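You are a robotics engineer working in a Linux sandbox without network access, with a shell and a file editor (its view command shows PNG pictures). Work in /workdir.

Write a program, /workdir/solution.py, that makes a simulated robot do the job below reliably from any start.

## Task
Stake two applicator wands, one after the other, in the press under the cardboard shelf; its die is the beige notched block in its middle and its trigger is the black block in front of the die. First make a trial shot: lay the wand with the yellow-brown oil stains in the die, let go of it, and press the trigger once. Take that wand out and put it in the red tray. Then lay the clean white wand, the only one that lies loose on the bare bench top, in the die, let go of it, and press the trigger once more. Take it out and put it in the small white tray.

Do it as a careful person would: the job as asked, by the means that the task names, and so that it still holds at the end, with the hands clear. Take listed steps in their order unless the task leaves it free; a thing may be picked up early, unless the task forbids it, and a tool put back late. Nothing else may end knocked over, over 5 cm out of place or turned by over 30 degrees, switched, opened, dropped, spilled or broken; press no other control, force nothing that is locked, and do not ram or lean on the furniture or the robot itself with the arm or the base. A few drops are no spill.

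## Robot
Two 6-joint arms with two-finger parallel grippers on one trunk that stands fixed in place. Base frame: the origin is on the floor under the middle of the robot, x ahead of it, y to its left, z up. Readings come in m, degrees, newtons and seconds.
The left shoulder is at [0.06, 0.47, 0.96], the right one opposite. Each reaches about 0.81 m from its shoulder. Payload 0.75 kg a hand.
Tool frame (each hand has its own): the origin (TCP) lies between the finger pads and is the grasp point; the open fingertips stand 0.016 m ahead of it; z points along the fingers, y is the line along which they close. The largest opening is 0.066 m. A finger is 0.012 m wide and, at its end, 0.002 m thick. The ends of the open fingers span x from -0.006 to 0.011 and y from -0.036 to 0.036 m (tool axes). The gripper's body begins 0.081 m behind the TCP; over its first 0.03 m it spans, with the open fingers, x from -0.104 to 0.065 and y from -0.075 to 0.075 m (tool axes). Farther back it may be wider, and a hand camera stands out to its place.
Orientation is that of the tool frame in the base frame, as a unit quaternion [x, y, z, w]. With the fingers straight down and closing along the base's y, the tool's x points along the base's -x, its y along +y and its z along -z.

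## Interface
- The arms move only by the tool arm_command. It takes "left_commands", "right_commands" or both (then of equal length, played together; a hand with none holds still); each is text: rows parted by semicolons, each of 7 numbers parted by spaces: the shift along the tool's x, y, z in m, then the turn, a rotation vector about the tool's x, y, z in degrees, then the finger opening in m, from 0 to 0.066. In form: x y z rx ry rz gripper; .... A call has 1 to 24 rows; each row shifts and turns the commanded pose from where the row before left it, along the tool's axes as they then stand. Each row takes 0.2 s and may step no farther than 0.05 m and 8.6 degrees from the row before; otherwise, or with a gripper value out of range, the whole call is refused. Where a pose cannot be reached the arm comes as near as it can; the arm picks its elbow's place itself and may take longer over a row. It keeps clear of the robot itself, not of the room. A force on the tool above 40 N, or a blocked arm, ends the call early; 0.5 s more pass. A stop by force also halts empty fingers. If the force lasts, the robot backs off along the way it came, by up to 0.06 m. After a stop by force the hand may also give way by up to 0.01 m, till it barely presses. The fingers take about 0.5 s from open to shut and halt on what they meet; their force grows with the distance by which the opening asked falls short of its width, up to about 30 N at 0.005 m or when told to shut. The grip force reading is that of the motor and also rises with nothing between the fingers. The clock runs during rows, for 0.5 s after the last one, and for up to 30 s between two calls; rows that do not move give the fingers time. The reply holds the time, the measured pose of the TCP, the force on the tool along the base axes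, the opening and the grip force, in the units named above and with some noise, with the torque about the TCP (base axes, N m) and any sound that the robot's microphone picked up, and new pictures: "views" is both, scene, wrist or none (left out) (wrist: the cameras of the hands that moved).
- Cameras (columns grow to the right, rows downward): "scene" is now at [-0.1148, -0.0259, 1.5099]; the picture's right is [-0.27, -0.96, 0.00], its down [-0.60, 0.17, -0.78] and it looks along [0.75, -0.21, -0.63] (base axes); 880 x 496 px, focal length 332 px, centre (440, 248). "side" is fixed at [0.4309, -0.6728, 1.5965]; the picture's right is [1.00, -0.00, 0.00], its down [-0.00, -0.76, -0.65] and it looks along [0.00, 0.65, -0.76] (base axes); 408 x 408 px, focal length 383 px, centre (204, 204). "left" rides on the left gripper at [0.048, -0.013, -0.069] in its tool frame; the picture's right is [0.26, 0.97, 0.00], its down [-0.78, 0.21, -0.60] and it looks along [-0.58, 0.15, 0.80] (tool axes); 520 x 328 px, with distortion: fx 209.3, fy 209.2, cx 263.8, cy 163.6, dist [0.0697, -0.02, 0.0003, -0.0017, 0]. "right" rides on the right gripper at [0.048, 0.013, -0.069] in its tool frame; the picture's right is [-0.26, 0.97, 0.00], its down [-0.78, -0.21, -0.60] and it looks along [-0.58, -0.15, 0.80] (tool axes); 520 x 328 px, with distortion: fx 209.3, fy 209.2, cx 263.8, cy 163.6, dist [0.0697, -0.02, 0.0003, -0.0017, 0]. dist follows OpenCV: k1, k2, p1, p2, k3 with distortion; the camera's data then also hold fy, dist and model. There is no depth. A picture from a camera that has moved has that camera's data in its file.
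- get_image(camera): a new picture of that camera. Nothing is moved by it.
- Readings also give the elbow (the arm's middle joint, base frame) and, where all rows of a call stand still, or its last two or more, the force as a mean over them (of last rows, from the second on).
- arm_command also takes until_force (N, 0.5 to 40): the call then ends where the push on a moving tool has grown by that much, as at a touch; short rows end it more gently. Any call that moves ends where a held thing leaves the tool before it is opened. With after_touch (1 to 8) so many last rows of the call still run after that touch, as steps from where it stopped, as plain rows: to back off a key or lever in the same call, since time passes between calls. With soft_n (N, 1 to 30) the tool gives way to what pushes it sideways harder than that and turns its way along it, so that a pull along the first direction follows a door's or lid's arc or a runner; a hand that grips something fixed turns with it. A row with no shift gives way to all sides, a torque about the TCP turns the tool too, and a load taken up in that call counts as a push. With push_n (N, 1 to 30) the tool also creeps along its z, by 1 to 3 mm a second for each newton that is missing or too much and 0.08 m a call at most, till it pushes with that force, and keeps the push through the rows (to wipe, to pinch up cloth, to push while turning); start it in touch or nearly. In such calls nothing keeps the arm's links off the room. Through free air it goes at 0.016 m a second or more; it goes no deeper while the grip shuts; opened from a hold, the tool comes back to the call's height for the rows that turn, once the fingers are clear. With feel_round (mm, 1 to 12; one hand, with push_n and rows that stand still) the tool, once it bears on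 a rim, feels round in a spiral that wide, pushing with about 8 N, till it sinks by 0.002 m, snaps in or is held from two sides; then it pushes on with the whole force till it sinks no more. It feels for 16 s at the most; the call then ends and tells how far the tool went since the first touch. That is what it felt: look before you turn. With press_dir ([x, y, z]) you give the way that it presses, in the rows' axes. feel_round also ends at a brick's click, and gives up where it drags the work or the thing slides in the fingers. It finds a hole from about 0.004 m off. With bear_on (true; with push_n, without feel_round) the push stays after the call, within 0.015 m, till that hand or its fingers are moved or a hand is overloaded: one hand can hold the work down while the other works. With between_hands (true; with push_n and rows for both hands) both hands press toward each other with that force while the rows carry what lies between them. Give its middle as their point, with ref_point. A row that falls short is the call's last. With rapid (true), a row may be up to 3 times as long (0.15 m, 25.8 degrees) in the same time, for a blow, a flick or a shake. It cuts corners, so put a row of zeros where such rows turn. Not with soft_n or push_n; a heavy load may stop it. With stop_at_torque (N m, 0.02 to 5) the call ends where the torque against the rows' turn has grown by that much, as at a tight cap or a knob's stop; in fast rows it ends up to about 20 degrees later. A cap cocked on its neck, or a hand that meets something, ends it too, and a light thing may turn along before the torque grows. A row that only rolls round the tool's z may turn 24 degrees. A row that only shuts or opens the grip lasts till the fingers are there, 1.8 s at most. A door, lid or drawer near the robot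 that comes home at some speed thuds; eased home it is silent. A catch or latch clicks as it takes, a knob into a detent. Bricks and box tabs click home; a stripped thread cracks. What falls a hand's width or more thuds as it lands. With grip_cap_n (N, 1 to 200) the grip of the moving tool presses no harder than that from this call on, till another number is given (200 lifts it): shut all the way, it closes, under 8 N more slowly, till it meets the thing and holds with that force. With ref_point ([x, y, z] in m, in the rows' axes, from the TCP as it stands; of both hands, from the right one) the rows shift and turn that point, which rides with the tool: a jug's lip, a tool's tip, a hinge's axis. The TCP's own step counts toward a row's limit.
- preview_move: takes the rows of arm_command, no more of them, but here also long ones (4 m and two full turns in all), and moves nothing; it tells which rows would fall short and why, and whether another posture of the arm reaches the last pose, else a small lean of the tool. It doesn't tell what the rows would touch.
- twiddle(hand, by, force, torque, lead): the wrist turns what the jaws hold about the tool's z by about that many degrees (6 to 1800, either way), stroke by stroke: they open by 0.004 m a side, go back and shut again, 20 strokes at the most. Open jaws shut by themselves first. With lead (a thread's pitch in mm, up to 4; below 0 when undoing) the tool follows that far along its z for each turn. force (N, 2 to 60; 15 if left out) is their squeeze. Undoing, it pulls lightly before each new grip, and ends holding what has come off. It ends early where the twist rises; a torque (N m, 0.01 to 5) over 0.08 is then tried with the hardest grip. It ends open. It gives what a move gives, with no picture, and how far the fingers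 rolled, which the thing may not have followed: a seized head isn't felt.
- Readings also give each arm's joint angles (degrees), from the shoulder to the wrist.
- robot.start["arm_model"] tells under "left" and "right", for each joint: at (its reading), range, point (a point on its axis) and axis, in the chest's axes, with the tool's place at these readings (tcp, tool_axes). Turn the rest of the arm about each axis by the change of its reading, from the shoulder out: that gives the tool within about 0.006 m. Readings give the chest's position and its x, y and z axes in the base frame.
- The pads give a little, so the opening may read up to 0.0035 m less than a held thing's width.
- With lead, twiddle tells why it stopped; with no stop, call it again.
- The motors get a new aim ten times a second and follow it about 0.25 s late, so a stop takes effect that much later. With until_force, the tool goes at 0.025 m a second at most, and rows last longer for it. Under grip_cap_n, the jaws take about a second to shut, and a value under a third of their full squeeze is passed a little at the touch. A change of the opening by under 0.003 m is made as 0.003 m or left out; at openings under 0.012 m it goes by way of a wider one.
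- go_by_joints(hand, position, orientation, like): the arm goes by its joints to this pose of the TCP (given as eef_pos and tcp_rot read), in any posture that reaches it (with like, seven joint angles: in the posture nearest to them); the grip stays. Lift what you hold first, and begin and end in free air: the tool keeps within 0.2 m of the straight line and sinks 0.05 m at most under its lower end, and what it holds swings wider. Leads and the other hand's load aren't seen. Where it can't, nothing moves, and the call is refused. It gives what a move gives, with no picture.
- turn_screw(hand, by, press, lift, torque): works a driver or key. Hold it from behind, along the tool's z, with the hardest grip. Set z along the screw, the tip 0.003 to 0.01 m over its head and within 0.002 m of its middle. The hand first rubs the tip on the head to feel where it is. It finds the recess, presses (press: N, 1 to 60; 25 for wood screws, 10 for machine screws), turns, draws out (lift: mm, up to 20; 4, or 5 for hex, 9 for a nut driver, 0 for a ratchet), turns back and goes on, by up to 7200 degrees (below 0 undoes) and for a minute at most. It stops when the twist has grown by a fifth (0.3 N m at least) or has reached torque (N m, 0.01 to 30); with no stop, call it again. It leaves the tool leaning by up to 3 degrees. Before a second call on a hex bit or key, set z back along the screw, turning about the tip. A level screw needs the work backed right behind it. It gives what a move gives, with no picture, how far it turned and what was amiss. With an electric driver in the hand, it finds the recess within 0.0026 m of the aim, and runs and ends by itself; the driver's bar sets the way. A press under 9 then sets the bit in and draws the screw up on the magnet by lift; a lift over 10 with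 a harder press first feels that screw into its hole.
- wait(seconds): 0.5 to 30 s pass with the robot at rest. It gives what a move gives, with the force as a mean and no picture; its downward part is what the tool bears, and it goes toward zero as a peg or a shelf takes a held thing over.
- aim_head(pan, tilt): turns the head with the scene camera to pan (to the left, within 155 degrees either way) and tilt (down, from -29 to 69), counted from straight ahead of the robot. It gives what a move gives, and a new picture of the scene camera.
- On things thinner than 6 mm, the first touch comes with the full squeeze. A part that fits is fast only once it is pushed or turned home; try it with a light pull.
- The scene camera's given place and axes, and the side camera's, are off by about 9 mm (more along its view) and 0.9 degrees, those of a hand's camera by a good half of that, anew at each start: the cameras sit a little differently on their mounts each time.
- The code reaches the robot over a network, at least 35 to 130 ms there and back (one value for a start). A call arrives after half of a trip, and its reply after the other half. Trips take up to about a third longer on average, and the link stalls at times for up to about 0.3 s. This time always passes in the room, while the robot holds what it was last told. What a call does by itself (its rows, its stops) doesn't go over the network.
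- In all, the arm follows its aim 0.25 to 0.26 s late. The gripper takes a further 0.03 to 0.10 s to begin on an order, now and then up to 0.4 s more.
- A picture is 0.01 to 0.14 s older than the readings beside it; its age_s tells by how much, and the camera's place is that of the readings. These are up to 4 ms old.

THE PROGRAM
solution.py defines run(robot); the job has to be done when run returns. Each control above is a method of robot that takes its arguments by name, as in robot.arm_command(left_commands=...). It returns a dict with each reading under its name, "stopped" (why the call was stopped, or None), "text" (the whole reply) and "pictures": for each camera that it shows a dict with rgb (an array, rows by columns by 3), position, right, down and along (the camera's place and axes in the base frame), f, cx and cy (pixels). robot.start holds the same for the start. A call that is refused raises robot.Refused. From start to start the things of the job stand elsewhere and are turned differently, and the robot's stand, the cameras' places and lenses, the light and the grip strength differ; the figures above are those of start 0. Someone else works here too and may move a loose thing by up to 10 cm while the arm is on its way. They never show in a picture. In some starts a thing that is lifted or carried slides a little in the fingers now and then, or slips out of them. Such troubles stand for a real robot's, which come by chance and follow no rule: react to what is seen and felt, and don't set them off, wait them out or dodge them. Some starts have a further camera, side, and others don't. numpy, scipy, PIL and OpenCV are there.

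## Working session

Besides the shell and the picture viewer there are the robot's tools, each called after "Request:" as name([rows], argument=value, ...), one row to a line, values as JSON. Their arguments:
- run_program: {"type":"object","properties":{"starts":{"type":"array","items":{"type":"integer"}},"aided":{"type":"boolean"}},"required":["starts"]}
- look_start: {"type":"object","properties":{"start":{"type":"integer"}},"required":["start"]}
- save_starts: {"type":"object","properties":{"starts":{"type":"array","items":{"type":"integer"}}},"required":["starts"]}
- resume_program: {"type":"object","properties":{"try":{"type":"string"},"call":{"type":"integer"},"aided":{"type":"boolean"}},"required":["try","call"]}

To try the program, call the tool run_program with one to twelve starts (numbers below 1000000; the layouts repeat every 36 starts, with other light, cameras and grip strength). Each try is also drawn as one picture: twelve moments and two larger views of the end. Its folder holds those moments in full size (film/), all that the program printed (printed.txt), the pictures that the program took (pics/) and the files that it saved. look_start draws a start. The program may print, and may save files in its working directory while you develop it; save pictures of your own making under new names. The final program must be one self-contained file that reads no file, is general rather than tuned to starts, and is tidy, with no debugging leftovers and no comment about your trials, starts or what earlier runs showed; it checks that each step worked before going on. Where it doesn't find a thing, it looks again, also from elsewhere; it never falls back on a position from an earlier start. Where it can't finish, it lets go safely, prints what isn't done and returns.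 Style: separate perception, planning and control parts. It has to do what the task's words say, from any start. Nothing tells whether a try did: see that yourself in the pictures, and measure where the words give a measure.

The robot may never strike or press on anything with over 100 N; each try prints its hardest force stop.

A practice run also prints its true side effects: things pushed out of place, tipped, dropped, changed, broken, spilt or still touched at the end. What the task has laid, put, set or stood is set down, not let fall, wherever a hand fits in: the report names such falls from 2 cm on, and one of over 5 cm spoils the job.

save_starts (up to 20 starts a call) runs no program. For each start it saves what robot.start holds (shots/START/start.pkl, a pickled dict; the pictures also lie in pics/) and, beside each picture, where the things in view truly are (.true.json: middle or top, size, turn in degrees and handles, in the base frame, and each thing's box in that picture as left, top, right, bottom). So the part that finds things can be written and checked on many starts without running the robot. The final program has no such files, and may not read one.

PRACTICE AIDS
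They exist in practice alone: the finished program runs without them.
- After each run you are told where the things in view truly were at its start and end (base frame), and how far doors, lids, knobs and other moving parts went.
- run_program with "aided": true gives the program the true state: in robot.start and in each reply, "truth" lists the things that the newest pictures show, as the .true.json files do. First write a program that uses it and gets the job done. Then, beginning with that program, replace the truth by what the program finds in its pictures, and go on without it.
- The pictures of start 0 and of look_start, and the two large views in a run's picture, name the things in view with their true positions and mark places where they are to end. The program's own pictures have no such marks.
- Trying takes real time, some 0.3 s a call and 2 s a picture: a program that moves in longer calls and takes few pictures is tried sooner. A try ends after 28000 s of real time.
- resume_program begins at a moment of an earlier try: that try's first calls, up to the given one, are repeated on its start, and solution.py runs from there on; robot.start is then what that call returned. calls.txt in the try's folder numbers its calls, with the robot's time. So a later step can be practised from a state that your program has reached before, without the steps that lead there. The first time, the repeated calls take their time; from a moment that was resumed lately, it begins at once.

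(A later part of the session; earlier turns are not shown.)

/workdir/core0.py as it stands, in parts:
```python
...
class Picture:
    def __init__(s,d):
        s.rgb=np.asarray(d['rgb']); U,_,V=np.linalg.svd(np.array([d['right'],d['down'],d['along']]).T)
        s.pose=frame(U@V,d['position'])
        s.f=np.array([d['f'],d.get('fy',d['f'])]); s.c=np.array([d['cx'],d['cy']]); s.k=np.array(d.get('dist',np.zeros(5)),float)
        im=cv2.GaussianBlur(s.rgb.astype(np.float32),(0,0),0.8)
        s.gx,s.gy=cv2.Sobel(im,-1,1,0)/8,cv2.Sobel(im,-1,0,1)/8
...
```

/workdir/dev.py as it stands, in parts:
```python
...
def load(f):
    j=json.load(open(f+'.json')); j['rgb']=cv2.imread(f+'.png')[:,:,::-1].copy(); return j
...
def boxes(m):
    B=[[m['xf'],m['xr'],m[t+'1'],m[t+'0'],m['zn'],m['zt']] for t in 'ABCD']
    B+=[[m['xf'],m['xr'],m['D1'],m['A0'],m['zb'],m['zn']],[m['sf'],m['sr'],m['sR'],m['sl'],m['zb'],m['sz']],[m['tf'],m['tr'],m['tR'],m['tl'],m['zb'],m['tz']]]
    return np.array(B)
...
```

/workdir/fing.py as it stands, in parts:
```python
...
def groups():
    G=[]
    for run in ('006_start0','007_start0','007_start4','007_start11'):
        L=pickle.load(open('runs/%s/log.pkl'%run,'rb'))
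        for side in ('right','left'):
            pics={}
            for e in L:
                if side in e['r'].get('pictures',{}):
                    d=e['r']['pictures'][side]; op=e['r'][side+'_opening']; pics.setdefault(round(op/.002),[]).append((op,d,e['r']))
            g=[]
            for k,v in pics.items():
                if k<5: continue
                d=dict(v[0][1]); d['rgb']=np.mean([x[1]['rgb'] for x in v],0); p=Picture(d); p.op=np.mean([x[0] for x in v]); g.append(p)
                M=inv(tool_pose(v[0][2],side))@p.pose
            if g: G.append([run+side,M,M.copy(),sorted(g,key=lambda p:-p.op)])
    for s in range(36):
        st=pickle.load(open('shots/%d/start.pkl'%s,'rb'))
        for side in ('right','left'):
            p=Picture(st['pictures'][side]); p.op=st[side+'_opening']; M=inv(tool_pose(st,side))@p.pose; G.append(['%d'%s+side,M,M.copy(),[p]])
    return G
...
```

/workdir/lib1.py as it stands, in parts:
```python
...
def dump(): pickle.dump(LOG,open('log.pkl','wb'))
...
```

View /workdir/tmp/m1.png

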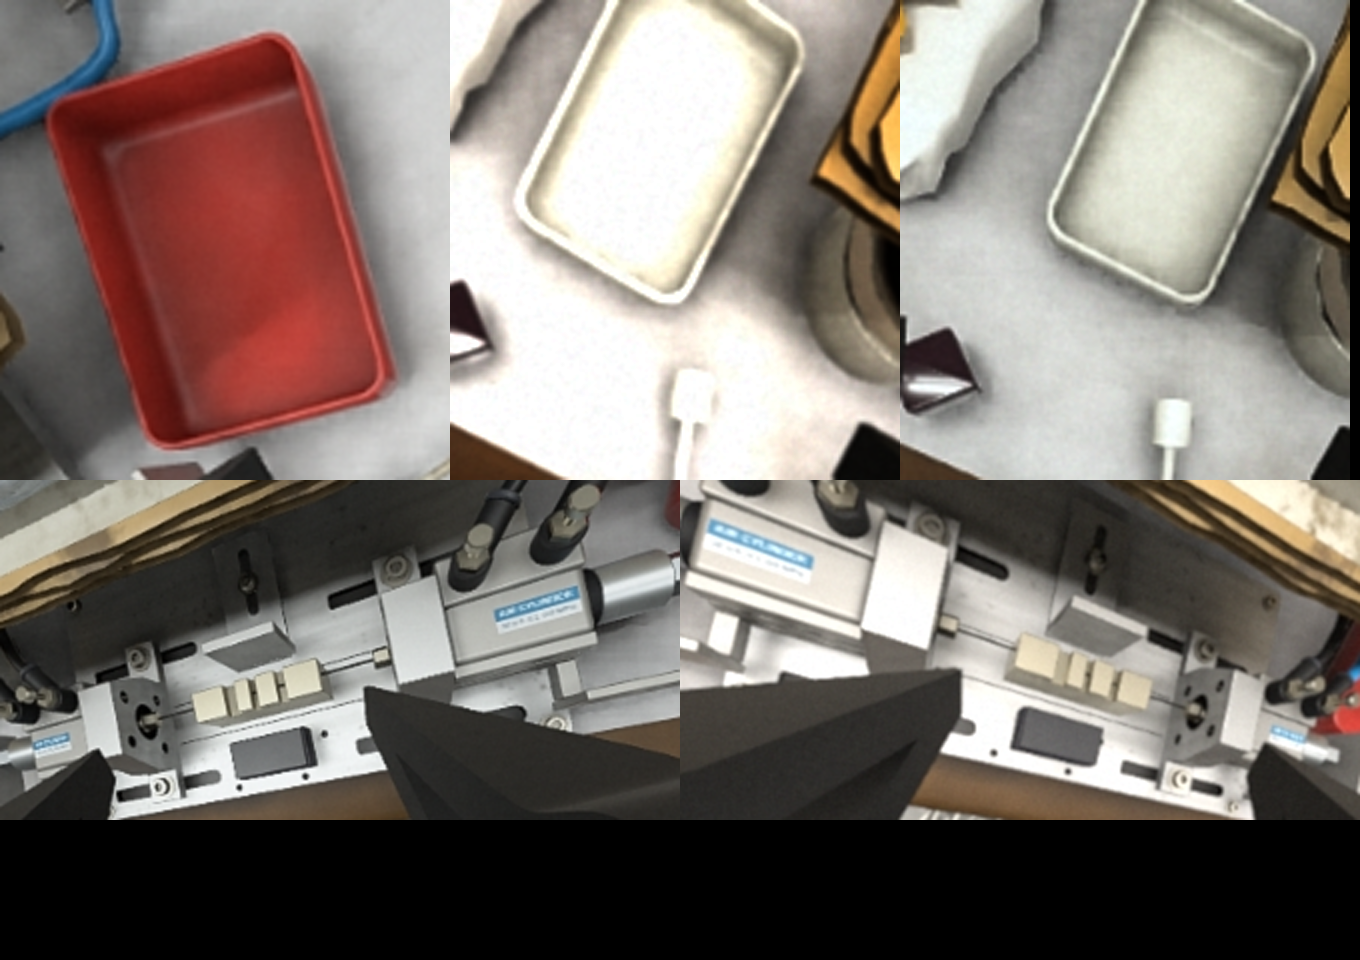

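```bash
cd /workdir; cat > src/1_geometry.py <<'E'
"""Stake two applicator wands in the press and sort them into their trays.

The parts, in order: geometry, perception, planning, control, the job.

Lengths are in metres and angles in radians unless said otherwise; poses are 4 x 4 matrices.
The station frame is fixed to the press: its origin lies on the bench top under the middle of
a laid wand's body, x runs along the die's notch towards the shelf, y to the left and z up.
A wand's frame sits in the middle of its cap, with x towards the tip.
"""
import itertools
from collections import namedtuple

import cv2
import numpy as np
from numpy.linalg import inv, norm
from scipy.spatial.transform import Rotation

# ======================================================================================
# Geometry
# ======================================================================================
MM = 0.001
DEG = np.pi / 180
SHOULDER = {"left": np.array([0.06, 0.47, 0.96]), "right": np.array([0.06, -0.47, 0.96])}
UPPER_ARM, FOREARM, HAND = 0.3059, 0.3, 0.1997
WIDE_OPEN = 0.066


def frame(rotation=np.eye(3), position=(0, 0, 0)):
    pose = np.eye(4)
    pose[:3, :3], pose[:3, 3] = rotation, position
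    return pose


def shift(x=0.0, y=0.0, z=0.0):
    return frame(position=(x, y, z))


def rot_x(angle):
    c, s = np.cos(angle), np.sin(angle)
    return np.array([[1, 0, 0], [0, c, -s], [0, s, c]])


def rot_y(angle):
    c, s = np.cos(angle), np.sin(angle)
    return np.array([[c, 0, s], [0, 1, 0], [-s, 0, c]])


def rot_z(angle):
    c, s = np.cos(angle), np.sin(angle)
    return np.array([[c, -s, 0], [s, c, 0], [0, 0, 1]])


def nudge(step):
    """The pose of a shift (three numbers) and a rotation vector (three more)."""
    return frame(cv2.Rodrigues(np.array(step[3:], float))[0], step[:3])


def step_of(pose):
    return np.r_[pose[:3, 3], Rotation.from_matrix(pose[:3, :3]).as_rotvec()]


def transform(pose, points):
    return np.asarray(points) @ pose[:3, :3].T + pose[:3, 3]


def heading(pose):
    return np.arctan2(pose[1, 0], pose[0, 0])


def wrap(angle):
    return (angle + np.pi) % (2 * np.pi) - np.pi


def attitude(yaw, pitch=0.0, roll=0.0):
    """Fingers down with the camera towards yaw, then pointing forward by pitch, left by roll."""
    return rot_z(yaw) @ rot_x(roll) @ rot_y(-pitch) @ np.diag([1.0, -1.0, -1.0])


def forward(side, joints):
    """The tool's pose in the base frame for azimuth, shoulder, elbow, roll, bend and spin."""
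    upper = rot_z(joints[0]) @ rot_y(joints[1])
    fore = upper @ rot_y(joints[2])
    tool = fore @ rot_z(joints[3]) @ rot_y(joints[4]) @ rot_z(joints[5])
    return frame(tool, SHOULDER[side] + UPPER_ARM * upper[:, 2] + FOREARM * fore[:, 2]
                 + HAND * tool[:, 2])


def inverse(side, pose):
    """The joint angles for a pose in the base frame; the elbow is straight if it is too far."""
    wrist = pose[:3, 3] - HAND * pose[:3, 2] - SHOULDER[side]
    reach = norm(wrist)
    cosine = (reach ** 2 - UPPER_ARM ** 2 - FOREARM ** 2) / (2 * UPPER_ARM * FOREARM)
    elbow = np.arccos(np.clip(cosine, -1, 1))
    azimuth = np.arctan2(wrist[1], wrist[0])
    shoulder = np.arccos(wrist[2] / reach) - np.arctan2(
        FOREARM * np.sin(elbow), UPPER_ARM + FOREARM * np.cos(elbow))
    hand = (rot_z(azimuth) @ rot_y(shoulder + elbow)).T @ pose[:3, :3]
    return np.array([azimuth, shoulder, elbow, np.arctan2(hand[1, 2], hand[0, 2]),
                     np.arccos(np.clip(hand[2, 2], -1, 1)), np.arctan2(hand[2, 1], -hand[2, 0])])


def read_pose(reply, side):
    return frame(Rotation.from_quat(reply[side + "_tcp_rot"]).as_matrix(), reply[side + "_eef_pos"])


# The shapes of the things. Boxes are given as x from, x to, y from, y to, z from, z to.
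DIE = MM * np.array([
    [16.7, 35.3, 4.3, 24.8, 10.7, 50.6],
    [16.7, 35.3, -12.2, -3.8, 10.7, 50.6],
    [16.7, 35.3, -28.7, -17.2, 10.7, 50.6],
    [16.7, 35.3, -54.4, -34.5, 10.7, 50.6],
    [16.7, 35.3, -54.4, 24.8, 10.7, 43.4]])
TRIGGER = MM * np.array([-22.7, 0.7, -36.0, 12.0, 10.7, 37.0])
BACK_STOP = MM * np.array([51.5, 57.1, -37.5, 6.3, 10.7, 65.7])
BRACKETS = MM * np.array([[2, 50, 62, 87, 10.7, 80], [2, 50, -115, -90, 10.7, 80]])

CAP_RADIUS, CAP_HALF = 9 * MM, 10 * MM
STEM_PROFILE = MM * np.array([[10, 2.9], [44, 2.6], [52, 2.5], [65.5, 0.9]])  # x, radius
WAND_TIP = 66 * MM

FINGER_END = 15.7 * MM                  # tool z of the fingers' ends
FINGER_SPAN = (-1.2 * MM, 8.5 * MM)     # tool x of the ends' lower and upper corner
FINGER_FLARE = (-0.36, 0.2)             # how those two edges run out in x, per length
FINGER_GAPE, FINGER_SWELL = 0.1, 0.44   # how the inner and the outer face run out in y
FINGER_THICKNESS = 2 * MM
E
cat > src/2_perception.py <<'E'


# ======================================================================================
# Perception: outlines of known shapes are fitted to the edges in the hand cameras' pictures
# ======================================================================================
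def along(start, end, spacing):
    """Points on a straight edge, without its ends, each with the edge's direction."""
    start, run = np.array(start), np.subtract(end, start)
    count = max(2, int(norm(run) / spacing))
    share = (np.arange(count) + 1) / (count + 1)
    return np.c_[start + np.outer(share, run), np.tile(run / norm(run), (count, 1))]


class BlockShape:
    """A body made of boxes."""
    contrast = 10.0

    def __init__(self, boxes):
        self.low, self.high = boxes[:, 0::2], boxes[:, 1::2]
        self.level = np.median(self.high[:, 2])
        edges = []
        for box, axis in itertools.product(boxes.reshape(-1, 3, 2), range(3)):
            across = [a for a in range(3) if a != axis]
            sides = list(itertools.product((0, 1), repeat=2))
            probes = np.zeros((4, 3))
            probes[:, across] = (np.array(sides) - 0.5) * 0.2 * MM
            for side in sides:
                ends = box.T.copy()
                ends[:, across] = box[across, side]
                edge = along(*ends, np.ptp(box, axis=1).min() / 20 + 1.2 * MM)
                near = edge[:, None, None, :3] + probes[:, None]
                filled = ((near > self.low) & (near < self.high)).all(3).any(2).sum(1)
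                edges.append(edge[filled % 2 == 1])
        self.all_edges = np.vstack(edges)

    def edges(self, eye):
        points = self.all_edges[:, None, :3]
        cuts = np.array([self.low + 2e-5 - points, self.high - 2e-5 - points]) / (eye - points)
        enter, leave = cuts.min(0).max(2), cuts.max(0).min(2)
        return self.all_edges[~((enter < leave) & (leave > 0)).any(1)]


class WandShape:
    """A cup-like cap with a thin stem and a pointed tip."""
    contrast = 4.0
    level = 0.0

    def edges(self, eye):
        facing, distance = np.arctan2(eye[2], eye[1]), np.hypot(eye[1], eye[2])

        def surface(x, radius, turn):
            return x, radius * np.cos(facing + turn), radius * np.sin(facing + turn)

        def outline(profile):
            lines = []
            for sign, piece in itertools.product((1, -1), zip(profile, profile[1:])):
                ends = [surface(x, r, sign * np.arccos(min(r / distance, 1))) for x, r in piece]
                lines.append(along(*ends, 1.5 * MM))
            return np.vstack(lines)

        edges = [outline([(-CAP_HALF + MM, CAP_RADIUS), (CAP_HALF, CAP_RADIUS)])]
        for x in (-CAP_HALF, CAP_HALF):
            whole = eye[0] / x > 1
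            turns = np.arange(-175, 180, 10) * DEG if whole else np.arange(-65, 70, 10) * DEG
            rim = np.array([surface(x, CAP_RADIUS, t) + surface(0, 1, t + np.pi / 2) for t in turns])
            edges.append(rim[np.abs(turns) < 155 * DEG] if x > 0 else rim)
        stem = outline(STEM_PROFILE)
        edges.append(stem[stem[:, 0] > CAP_HALF + max(CAP_HALF - eye[0], 0) * CAP_RADIUS / distance])
        edges.append(np.tile(surface(WAND_TIP, 0, 0) + surface(0, 1, np.pi / 2), (3, 1)))
        return np.vstack(edges)

    @staticmethod
    def hulls():
        """Clouds of points round the cap and round the stem."""
        ring = np.array([(0, np.cos(t), np.sin(t)) for t in np.arange(0, 360, 30) * DEG])
        cap = [ring * CAP_RADIUS + (x, 0, 0) for x in (-CAP_HALF, 0, CAP_HALF)]
        stem = [ring[::3] * np.interp(x, *STEM_PROFILE.T) + (x, 0, 0)
                for x in np.linspace(CAP_HALF, WAND_TIP, 12)]
        return [np.vstack(cap), np.vstack(stem)]


class TrayShape:
    """An open tray, known by its rim."""
    contrast = 5.0

    def __init__(self, name, length, width, height):
        self.name, self.half, self.level = name, np.array([length, width]) / 2, height
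        corners = [np.r_[(self.half - inset) * corner, height]
                   for inset in (0.3 * MM, 3 * MM) for corner in ((1, 1), (-1, 1), (-1, -1), (1, -1))]
        sides = [along(corners[k], corners[k // 4 * 4 + (k + 1) % 4], 4 * MM) for k in range(8)]
        self.rim = np.vstack([side[2:-2] for side in sides])

    def edges(self, eye):
        return self.rim


class FingerShape:
    """The two fingers at some opening, in the tool frame."""
    contrast = 8.0
    level = FINGER_END

    def __init__(self, opening):
        self.opening = opening

    def corner(self, upper, outer, back):
        """A corner of the cross section of the finger on the +y side, that far from its end."""
        y = FINGER_THICKNESS + FINGER_SWELL * back if outer else FINGER_GAPE * back
        return np.array([FINGER_SPAN[upper] + FINGER_FLARE[upper] * back, self.opening / 2 + y,
                         FINGER_END - back])

    def edges(self, eye):
        one = np.vstack([along(self.corner(1, 1, 0), self.corner(1, 1, 28 * MM), MM),
                         along(self.corner(1, 0, 0), self.corner(0, 0, 0), MM / 2),
                         along(self.corner(0, 0, 0), self.corner(0, 0, 35 * MM), MM)])
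        return np.vstack([one, one * (1, -1, 1, 1, -1, 1)])

    def hulls(self, backs=(0, 20 * MM, 40 * MM, 60 * MM)):
        one = np.array([self.corner(*k) for k in itertools.product((0, 1), (0, 1), backs)])
        return [one, one * (1, -1, 1)]


PRESS = BlockShape(np.vstack([DIE, TRIGGER, BACK_STOP, BRACKETS]))
WAND = WandShape()
RED_TRAY = TrayShape("red tray", 0.150, 0.110, 0.035)
WHITE_TRAY = TrayShape("white tray", 0.125, 0.080, 0.020)


def gradients(image, blur):
    smooth = cv2.GaussianBlur(image.astype(np.float32), (0, 0), blur)
    return cv2.Sobel(smooth, -1, 1, 0) / 8, cv2.Sobel(smooth, -1, 0, 1) / 8


def sample(image, pixels):
    pixels = pixels.astype(np.float32)
    return cv2.remap(image, pixels[..., 0], pixels[..., 1], cv2.INTER_CUBIC,
                     borderMode=cv2.BORDER_REPLICATE)


class View:
    """A hand camera's picture with the readings that go with it. Poses here are the camera's."""

    def __init__(self, reply, side):
        data = reply["pictures"][side]
        self.rgb = np.asarray(data["rgb"])
        self.focal = np.array([data["f"], data.get("fy", data["f"])])
        self.centre = np.array([data["cx"], data["cy"]])
        self.lens = data.get("dist", np.zeros(5))
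        self.joints = inverse(side, read_pose(reply, side))
        self.fingers = FingerShape(reply[side + "_opening"])
        self.slopes = gradients(self.rgb, 0.8)
        self.uncover()

    def project(self, points):
        x, y = np.moveaxis(points[..., :2] / np.maximum(points[..., 2:], MM), -1, 0).clip(-4, 4)
        k1, k2, p1, p2 = self.lens[:4]
        r2 = np.minimum(x * x + y * y, 3)
        gain = 1 + r2 * (k1 + r2 * k2)
        return np.stack([x * gain + 2 * p1 * x * y + p2 * (r2 + 2 * x * x),
                         y * gain + 2 * p2 * x * y + p1 * (r2 + 2 * y * y)], -1) * self.focal + self.centre

    def uncover(self):
        self.open_view = np.pad(np.ones(np.subtract(self.rgb.shape[:2], 6), np.uint8), 3)

    def cover(self, shape, pose):
        """Leave out what this shape hides."""
        for hull in shape.hulls():
            outline = cv2.convexHull(self.project(transform(pose, hull)).round().astype(np.int32))
            cv2.fillConvexPoly(self.open_view, outline, 0)
            cv2.polylines(self.open_view, [outline], True, 0, 5)

    def shows(self, points):
        pixels = self.project(points).round().astype(int).clip(0, np.subtract(self.rgb.shape[1::-1], 1))
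        return self.open_view[pixels[..., 1], pixels[..., 0]] > 0

    def colours(self, points):
        return sample(self.rgb, self.project(points)[None])[0].astype(float)

    def outline(self, shape, pose):
        """A shape's edge points that are in sight, their pixels, and the normals there."""
        edges = shape.edges(inv(pose)[:3, 3])
        edges = edges[self.shows(transform(pose, edges[:, :3]))]
        pixels = self.project(transform(pose, edges[:, :3]))
        runs = self.project(transform(pose, edges[:, :3] + 1e-4 * edges[:, 3:])) - pixels
        return edges[:, :3], pixels, runs[:, ::-1] * (-1, 1) / (norm(runs, axis=1)[:, None] + 1e-12)

    def snap(self, pixels, normals, radius, contrast):
        """The picture's nearest clear edge along each normal, and how clear it is (0 to 1)."""
        if not len(pixels):
            return pixels, np.zeros(0)
        steps = np.arange(-radius - 0.25, radius + 0.3, 0.25)
        lines = pixels[:, None] + normals[:, None] * steps[:, None]
        du, dv = (sample(slope, lines) for slope in self.slopes)
        nu, nv = normals.T[:, :, None, None]
        across, askew = norm(du * nu + dv * nv, axis=2), norm(du * nv - dv * nu, axis=2)
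        peak = (across[:, 1:-1] >= across[:, 2:]) & (across[:, 1:-1] > across[:, :-2])
        strength = np.pad(np.where(peak, (across - askew)[:, 1:-1], 0), ((0, 0), (1, 1)))
        best = np.argmax(np.minimum(strength, 2 * contrast) * np.exp(-(steps / radius) ** 2), 1)
        rows = np.arange(len(pixels))
        return lines[rows, best], np.clip((strength[rows, best] - 1) / (contrast - 1), 0, 1)

    def search(self, shape, pose, span, turns=(0.0,), lifts=(0.0,), count=1, allowed=None):
        """The poses that match best among shifts in the shape's own plane, turns and lifts."""
        eye = inv(pose)[:3, 3]
        cell = norm(eye) / self.focal[0]
        found = []
        for lift in lifts:
            level = shape.level + lift
            kernels = [self._stencil(shape, frame(rot_z(turn), (0, 0, lift)), eye, level, cell)
                       for turn in turns]
            rim = max(len(kernel[0]) for kernel in kernels) // 2
            xs, ys = (np.arange(-n, n + 1) * cell for n in (np.divide(span, cell) + rim).astype(int))
            plane = np.stack(np.broadcast_arrays(xs, ys[:, None], level), -1)
            points = transform(pose, plane)
            dx, dy = gradients(sample(self.rgb, self.project(points)), 1.2)
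            gain = self.shows(points) / ((dx * dx + dy * dy).sum(2) + (shape.contrast / 3) ** 2)
            field = [cv2.GaussianBlur(np.float32(part.sum(2) * gain), (0, 0), 1.0)
                     for part in (dx * dx - dy * dy, 2 * dx * dy)]
            inner = np.s_[rim:-rim, rim:-rim]
            weight = 1 if allowed is None else allowed(plane[inner])
            for turn, kernel in zip(turns, kernels):
                score = sum(cv2.filter2D(f, -1, k) for f, k in zip(field, kernel))[inner] * weight
                for _ in range(min(count, 3)):
                    _, best, _, (u, v) = cv2.minMaxLoc(score)
                    found.append((best, frame(rot_z(turn), np.r_[plane[inner][v, u, :2], lift])))
                    cv2.circle(score, (u, v), rim // 2, 0, -1)
        chosen = []
        for _, place in sorted(found, key=lambda item: -item[0]):
            if all(norm(place[:3, 3] - other[:3, 3]) > 15 * MM
                   or place[:3, 0] @ other[:3, 0] < 0.7 for other in chosen):
                chosen.append(place)
            if len(chosen) == count:
                break
        return [pose @ place for place in chosen]

    @staticmethod
    def _stencil(shape, place, eye, level, cell):
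        """A shape's edge directions, as the eye sees them against a level plane."""
        edges = shape.edges(transform(inv(place), eye))
        flat = []
        for points in (edges[:, :3], edges[:, :3] + 1e-4 * edges[:, 3:]):
            rays = transform(place, points) - eye
            flat.append((eye + rays * ((level - eye[2]) / rays[:, 2:]))[:, :2] / cell)
        doubled = 2 * np.arctan2(*(flat[1] - flat[0]).T[::-1])
        cells = flat[0].clip(-250, 250).round().astype(int)
        rim = np.abs(cells).max()
        kernel = np.zeros((2, 2 * rim + 1, 2 * rim + 1), np.float32)
        for layer, part in zip(kernel, (np.cos(doubled), np.sin(doubled))):
            np.add.at(layer, (cells[:, 1] + rim, cells[:, 0] + rim), -part / len(edges))
        return kernel


Fit = namedtuple("Fit", "quality state covariance anchors")
OFFSETS, SWAY, MOUNT, STATION, LYING, HELD = (slice(k, k + 6) for k in range(0, 36, 6))
SWAY_SPREAD = 0.25 * DEG


class Estimator:
    """A Kalman filter for one arm and what its camera sees.

    Its state holds the errors of the joint readings (a lasting part, and a sway that changes
    with the posture) and small corrections to four anchor poses: the camera's mount on the
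    tool, the station in the base frame, a thing that lies in the station, and a held wand.
    """

    def __init__(self, side, start):
        self.side = side
        self.state, self.covariance = np.zeros(36), np.eye(36)
        self.covariance[OFFSETS, OFFSETS] = np.diag(np.array([1.2, 1.2, 1.2, 2.5, 2.5, 3.5]) * DEG) ** 2
        self.covariance[SWAY, SWAY] = np.eye(6) * SWAY_SPREAD ** 2
        self.anchors = {block.start: np.eye(4) for block in (MOUNT, STATION, LYING, HELD)}
        self.last_joints = inverse(side, read_pose(start, side))
        data = start["pictures"][side]
        axes = Rotation.from_matrix(np.array([data["right"], data["down"], data["along"]]).T)
        self.set(MOUNT, inv(read_pose(start, side)) @ frame(axes.as_matrix(), data["position"]),
                 (5, 5, 5, 0.4, 0.4, 0.4))

    def set(self, block, pose, spread):
        """Begin anew for one pose; the spread is in millimetres and degrees, in its own axes."""
        self.anchors = {**self.anchors, block.start: pose}
        self.state, self.covariance = self.state.copy(), self.covariance.copy()
        self.state[block] = self.covariance[block] = self.covariance[:, block] = 0
        self.covariance[block, block] = np.diag(np.multiply(spread, [MM] * 3 + [DEG] * 3)) ** 2

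    def pose(self, block, state=None):
        return self.anchors[block.start] @ nudge((self.state if state is None else state)[block])

    def tool(self, joints, state=None):
        """Where the tool truly is in the station at these joint readings."""
        state = self.state if state is None else state
        return inv(self.pose(STATION, state)) @ forward(self.side, joints + state[OFFSETS] + state[SWAY])

    def joints(self, tool):
        """The joint readings that put the tool at this pose in the station."""
        return inverse(self.side, self.pose(STATION) @ tool) - self.state[OFFSETS] - self.state[SWAY]

    def seen(self, view, block, state=None):
        """The pose in the camera of the fingers (MOUNT), the press (STATION) or a thing."""
        camera = self.pose(MOUNT, state)
        if block in (STATION, LYING):
            camera = self.tool(view.joints, state) @ camera
        return inv(camera) @ self.pose(block, state) if block in (LYING, HELD) else inv(camera)

    def advance(self, view):
        """Let the sway fade with the way that the arm has come since the last picture."""
        keep = np.exp(-0.005 - norm(view.joints - self.last_joints) / (40 * DEG))
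        fade = np.ones(36)
        fade[SWAY] = keep
        self.state, self.covariance = self.state * fade, self.covariance * np.outer(fade, fade)
        self.covariance[SWAY, SWAY] += np.eye(6) * (1 - keep ** 2) * SWAY_SPREAD ** 2
        self.last_joints = view.joints

    def fit(self, view, shape, block, guess=None):
        """Fit a shape's outline, from a guess of its pose in the camera. Nothing is kept yet."""
        state, prior = self.state.copy(), inv(self.covariance)
        for radius in ([] if guess is None else [0, 0]) + [5, 3, 2, 1.5, 1.5]:
            pose = self.seen(view, block, state) if radius else guess
            points, pixels, normals = view.outline(shape, pose)
            if len(points) < 20:
                return Fit(0.0, self.state, self.covariance, self.anchors)
            clear = np.ones(len(points))
            if radius:
                pixels, clear = view.snap(pixels, normals, radius, shape.contrast)

            def misses(trial):
                found = view.project(transform(self.seen(view, block, trial), points))
                return ((found - pixels) * normals).sum(1)

            miss = misses(state)
            slopes = np.array([misses(state + step) - miss for step in np.eye(36) * 1e-6]).T / 1e-6
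            for _ in range(3):
                weight = clear / (1 + (miss / max(0.5, radius / 4)) ** 2) if radius else clear
                information = prior + slopes.T * weight @ slopes
                step = -np.linalg.solve(information, slopes.T @ (weight * miss) + prior @ (state - self.state))
                state, miss = state + step, miss + slopes @ step
        return Fit(np.mean(clear * (np.abs(miss) < 0.8)), state, inv(information), self.anchors)

    def snapshot(self):
        return Fit(0.0, self.state, self.covariance, self.anchors)

    def keep(self, fit):
        _, self.state, self.covariance, self.anchors = fit
E
cat > dv.py <<'E'
import pickle, json, glob, time, sys
exec(''.join(open(f).read() for f in sorted(glob.glob('/workdir/src/[1-5]_*.py'))))
np.set_printoptions(precision=2, suppress=True, linewidth=170)
def draw(view,Qs,s=2,box=None,g=1.,text=''):
    im=cv2.resize((255*(view.rgb[:,:,::-1]/255.)**g).astype(np.uint8),None,fx=s,fy=s,interpolation=cv2.INTER_CUBIC)
    for Q,col in zip(Qs,[(0,0,255),(0,200,0),(255,100,0),(255,0,255),(0,200,255)]*3):
        for u in Q: cv2.circle(im,tuple(np.rint(((u+.5)*s-.5)*8).astype(int).tolist()),6,col,-1,cv2.LINE_AA,3)
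    if box is not None: x,y,w,h=box; x=max(0,min(x,520-w)); y=max(0,min(y,328-h)); im=im[int(y*s):int(y*s)+int(h*s),int(x*s):int(x*s)+int(w*s)].copy()
    cv2.putText(im,text,(3,14),0,0.45,(0,0,0),3); cv2.putText(im,text,(3,14),0,0.45,(0,255,255),1)
    return im
def sheet(ims,cols,out='/workdir/tmp/m1.png'):
    h=max(i.shape[0] for i in ims); w=max(i.shape[1] for i in ims)
    ims=[cv2.copyMakeBorder(i,0,h-i.shape[0],0,w-i.shape[1],0) for i in ims]
    while len(ims)%cols: ims.append(np.zeros_like(ims[0]))
    cv2.imwrite(out,np.vstack([np.hstack(ims[i:i+cols]) for i in range(0,len(ims),cols)]))
def tr(r,name):
    for t in r.get('truth',[]):
        if t['name']==name: return t
def true_start(s,name):
    for f in glob.glob('/workdir/shots/%d/pics/*.true.json'%(s%36)):
        for t in json.load(open(f))['things']:
            if t['name']==name: return t
U6=np.array([1000]*3+[180/np.pi]*3)
E
cat > t1.py <<'E'
from dv import *
ims=[]; DATA=[]
for s in (0,4,11):
  L=pickle.load(open('runs/007_start%d/log.pkl'%s,'rb')); st=pickle.load(open('shots/%d/start.pkl'%s,'rb'))
  goal=np.array(true_start(s,'middle press die')['top'])
  for side in ('right','left'):
    est=Estimator(side,st); E=[e for e in L if side in e['r'].get('pictures',{})]
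    for k,e in enumerate(E):
        t0=time.time(); v=View(e['r'],side); est.advance(v); msg=''
        if v.fingers.opening>.06:
            g=v.search(v.fingers,est.seen(v,MOUNT),(.016,.016),lifts=np.arange(-16,17,4)*MM)[0] if k==0 else None
            f=est.fit(v,v.fingers,MOUNT,g); msg+='fing %.2f '%f.quality
            if f.quality>.4: est.keep(f)
        v.cover(v.fingers,est.seen(v,MOUNT))
        if e['tag']=='press':
            if k==0:
                est.set(STATION,shift(.5,0,.75),(100,100,5,.1,.1,1))
                g=v.search(PRESS,est.seen(v,STATION),(.13,.17),turns=np.array([-6,0,6])*DEG,lifts=(-.02,0,.02))[0]
            else: g=v.search(PRESS,est.seen(v,STATION),(.012,.012),lifts=(-.004,0,.004))[0]
            before=est.tool(v.joints)
            f=est.fit(v,PRESS,STATION,g); est.keep(f); msg+='press %.2f'%f.quality
            print(s,side,k,msg,step_of(inv(before)@est.tool(v.joints))*U6,'%.1fs'%(time.time()-t0))
            DATA.append((v,est.seen(v,STATION)))
            if s==0 and k in (0,1,2): ims.append(draw(v,[v.outline(PRESS,est.seen(v,STATION))[1]],2,(90,0,340,200)))
    print('  off',np.degrees(est.state[OFFSETS]),'mount',est.state[MOUNT]*U6,'station',(est.pose(STATION)[:3,3]-goal+[0,0,.037])*1000)
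sheet(ims,3); pickle.dump([(v.__dict__|{'fingers':None},T) for v,T in DATA],open('tmp/pressviews.pkl','wb'))
E
python3 t1.py
```

```text
0 right 0 fing 0.98 press 0.68 [  7.59 -31.96  24.2   -2.13  -1.04  -3.24] 1.2s
0 right 1 fing 0.94 press 0.60 [ 1.45 -0.18 -2.16  0.53  0.7  -0.11] 0.2s
0 right 2 press 0.64 [ 0.05 -0.67  0.13  0.14 -0.02  0.17] 0.2s
0 right 3 press 0.62 [-0.57  0.9   0.51 -0.17 -0.14 -0.08] 0.1s
  off [-0.82  0.44 -0.19  1.25  0.8  -4.96] mount [ 2.64 -5.75 -9.8   0.    0.4  -0.1 ] station [-2.12  2.26 -0.85]
0 left 0 fing 0.95 press 0.64 [ 15.72 -46.86  -0.75  -2.28  -1.31  -2.14] 1.3s
0 left 1 fing 0.95 press 0.62 [0.94 3.1  1.37 0.39 0.26 0.73] 0.3s
0 left 2 press 0.66 [-0.06  0.59 -0.06  0.03  0.   -0.15] 0.4s
0 left 3 press 0.61 [-0.9   0.81 -0.2  -0.05  0.    0.08] 0.2s
  off [-0.38 -0.48 -0.7  -2.26 -0.33 -0.41] mount [ 3.25 -1.65  2.93 -0.17 -0.28  0.19] station [ -2.83 -10.55   8.14]
4 right 0 fing 0.95 press 0.67 [21.18 68.34  2.78 -0.92 -1.98  2.09] 1.4s
4 right 1 fing 0.97 press 0.59 [ 1.91 -1.07  0.92  0.32  0.27 -0.13] 0.2s
4 right 2 press 0.66 [ 0.26 -0.02 -0.09  0.02  0.03  0.04] 0.2s
4 right 3 press 0.64 [-0.5   0.01 -0.11 -0.03 -0.04  0.03] 0.2s
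  off [-0.47 -0.02 -0.27  2.62  0.68 -0.3 ] mount [ 6.    1.45  0.03 -0.49  0.46  0.79] station [-5.24  9.36  3.91]
4 left 0 fing 0.91 press 0.64 [ 1.18 65.37 21.94  0.65  1.82  3.98] 1.4s
4 left 1 fing 0.96 press 0.63 [ 0.09 -0.68 -1.32 -0.33  0.16 -0.24] 0.3s
4 left 2 press 0.66 [-1.09 -0.36  0.1  -0.15  0.    0.1 ] 0.3s
4 left 3 press 0.64 [ 0.25 -1.2   1.02  0.19 -0.02 -0.08] 0.2s
  off [ 0.9   0.7  -0.05  3.31 -1.24  2.13] mount [-2.52 -0.41  0.46  0.    0.16 -0.31] station [11.85 12.79 -1.44]
11 right 0 fing 0.96 press 0.36 [ 12.5  -46.12  -0.01   2.45  -2.32   2.89] 1.5s
11 right 1 fing 0.98 press 0.28 [-2.44 -6.91 -3.18 -0.37 -0.69 -0.81] 0.2s
11 right 2 press 0.29 [ 0.01 -5.17 -0.42  0.27  0.04 -0.12] 0.2s
11 right 3 press 0.39 [-2.72 -6.66  0.66  0.55 -0.1  -0.51] 0.2s
  off [ 2.12 -2.09  0.5   3.91  1.95  0.69] mount [-2.19  3.69 -1.14 -0.16 -0.5   0.22] station [-63.41  54.42 -13.93]
11 left 0 press 0.23 [-11.04 -53.19 -49.3   -2.35   0.02  -2.8 ] 0.6s
  off [-0.02 -1.25 -0.67 -1.5  -0.25 -1.5 ] mount [-0.78 -0.72 -0.13  0.12  0.04  0.08] station [ 1.06 28.54 -2.  ]
```

View /workdir/tmp/m1.png

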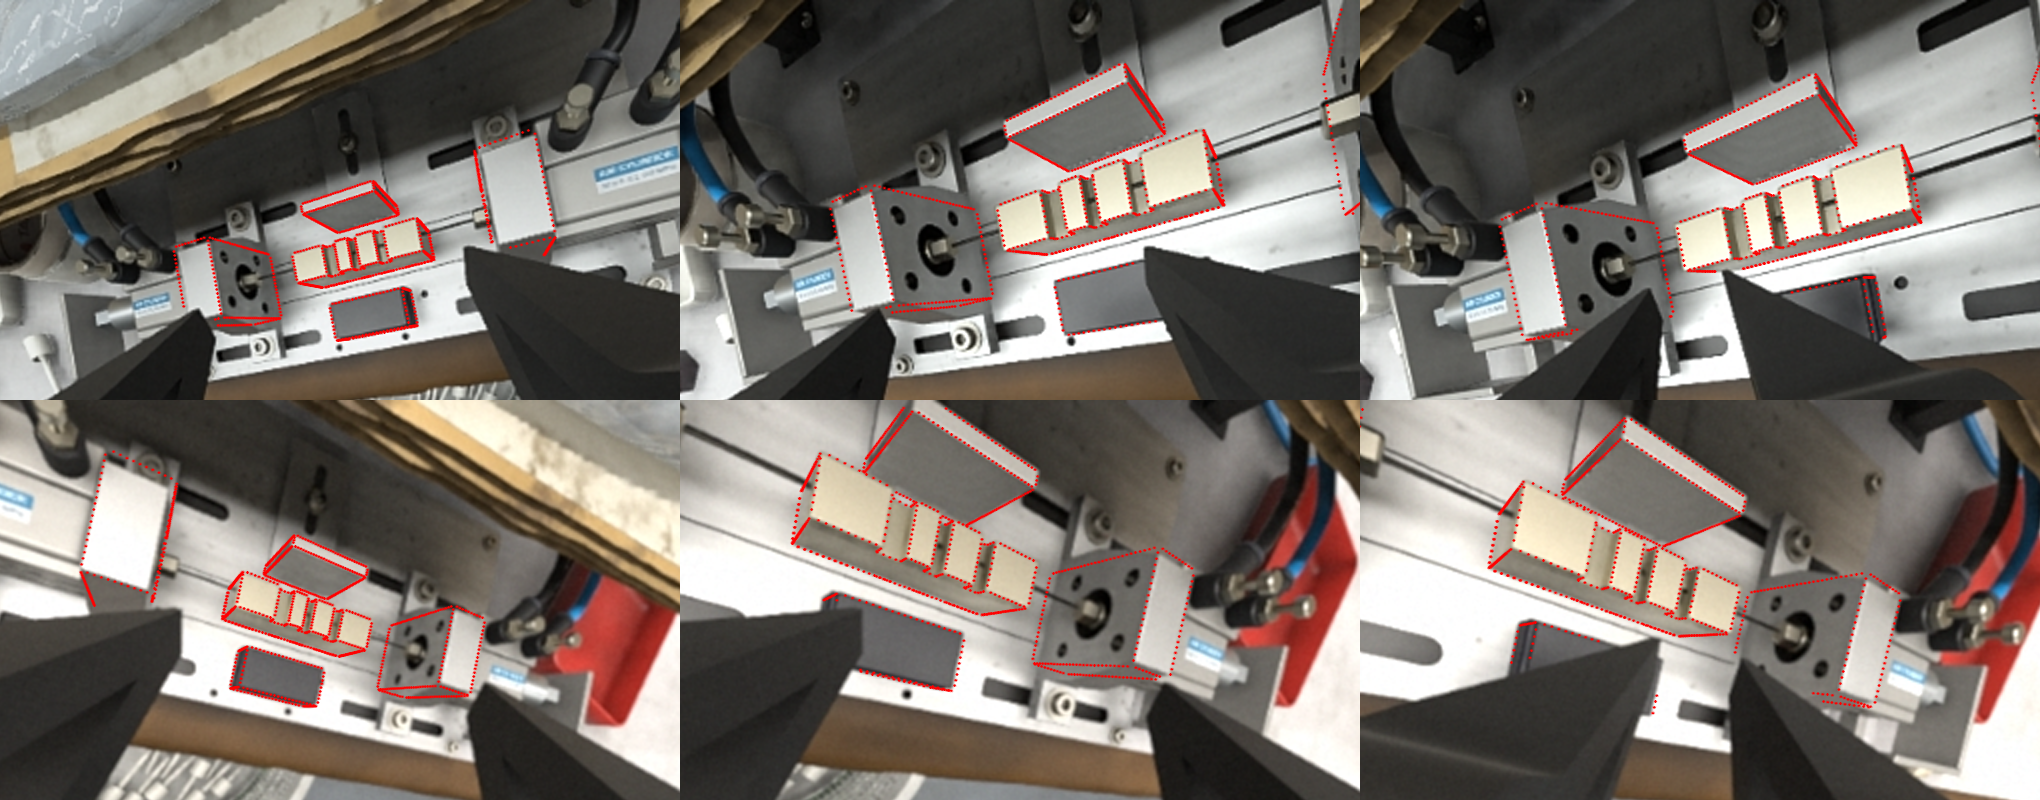

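```bash
cd /workdir; python3 - <<'E'
import re
s=open('src/2_perception.py').read()
s=s.replace('''        edges = shape.edges(inv(pose)[:3, 3])
        edges = edges[self.shows(transform(pose, edges[:, :3]))]
        pixels = self.project(transform(pose, edges[:, :3]))
''','''        edges = in_sight(shape, inv(pose)[:3, 3])
        edges = edges[self.shows(transform(pose, edges[:, :3]))]
        pixels = self.project(transform(pose, edges[:, :3]))
''')
s=s.replace("edges = shape.edges(transform(inv(place), eye))","edges = in_sight(shape, transform(inv(place), eye))")
s=s.replace('''def gradients(image, blur):''','''def in_sight(shape, eye):
    """A shape's edge points as an eye sees them, thinned out where they look crowded."""
    edges = shape.edges(eye)
    rays = edges[:, :3] - eye
    spread = norm(np.cross(rays, edges[:, 3:]), axis=1) / norm(rays, axis=1)
    return edges[np.diff(np.floor(np.cumsum(np.minimum(spread * 1.2, 1))), prepend=0) > 0]


def gradients(image, blur):''')
s=s.replace("edge = along(*ends, np.ptp(box, axis=1).min() / 20 + 1.2 * MM)","edge = along(*ends, np.ptp(box, axis=1).min() / 15 + MM)")
open('src/2_perception.py','w').write(s)
E
cat > ba2.py <<'E'
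from dv import *
V=[]
for d,T in pickle.load(open('tmp/pressviews.pkl','rb'))[:16]:
    v=View.__new__(View); v.__dict__.update(d); V.append([v,T])
B=np.vstack([DIE,TRIGGER,BACK_STOP,BRACKETS]).copy()
B[6,4]=.0135; B[7:,4]=.0168
par=sorted({(c//2,round(B[r,c],6)) for r in range(len(B)) for c in range(6)})
idx=np.array([[par.index((c//2,round(B[r,c],6))) for c in range(6)] for r in range(len(B))])
m0=np.array([p[1] for p in par]); ax=np.array([p[0] for p in par]); m=m0.copy()
sig=np.full(len(m),.0005); sig[idx[7:].ravel()]=.003; sig[idx[6,4]]=.003
for r in (5,4,3,2,2,1.5,1.5,1.5):
    sh=BlockShape(m[idx]); n=len(m); H=np.zeros((n+6*len(V),)*2); b=np.zeros(len(H)); Q=[]
    for k,(v,T) in enumerate(V):
        P,uv,nr=v.outline(sh,T); q,w=v.snap(uv,nr,r,10)
        f=lambda T,P:((v.project(transform(T,P))-q)*nr).sum(1)
        e=f(T,P); Jp=np.array([(f(T,P+np.eye(3)[a]*1e-6)-e)/1e-6 for a in range(3)])
        J=np.array([Jp[ax[i]]*(abs(P[:,ax[i]]-m[i])<1e-9) for i in range(n)]+[(f(T@nudge(s),P)-e)/1e-6 for s in np.eye(6)*1e-6]).T
        Q.append((w*(abs(e)<.8)).mean()); w=w/(1+(e/max(.4,r/4))**2)
        ix=np.r_[:n,n+6*k:n+6*k+6]; H[np.ix_(ix,ix)]+=J.T*w@J; b[ix]-=J.T@(w*e)
    H[range(n),range(n)]+=1/sig**2; b[:n]-=(m-m0)/sig**2
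    x=np.linalg.solve(H,b); m+=x[:n]
    for k,g in enumerate(V): g[1]=g[1]@nudge(x[n+6*k:n+6*k+6])
print(np.round(Q,2)); np.set_printoptions(precision=1); print(m[idx]*1000)
E
python3 ba2.py
```

```text
[0.79 0.71 0.72 0.76 0.76 0.76 0.8  0.76 0.76 0.74 0.75 0.75 0.78 0.74 0.79 0.76]
[[  16.8   34.9    4.2   24.7   10.1   50.9]
 [  16.8   34.9  -12.5   -3.8   10.1   50.9]
 [  16.8   34.9  -28.8  -17.    10.1   50.9]
 [  16.8   34.9  -54.3  -34.4   10.1   50.9]
 [  16.8   34.9  -54.3   24.7   10.1   44.1]
 [ -23.1    1.6  -35.7   12.2   10.1   36.7]
 [  51.3   57.1  -37.4    5.9   11.    65.8]
 [   4.5   51.5   62.6   85.9   11.9   78.1]
 [   4.5   51.5 -115.7  -91.6   11.9   78.1]]
```

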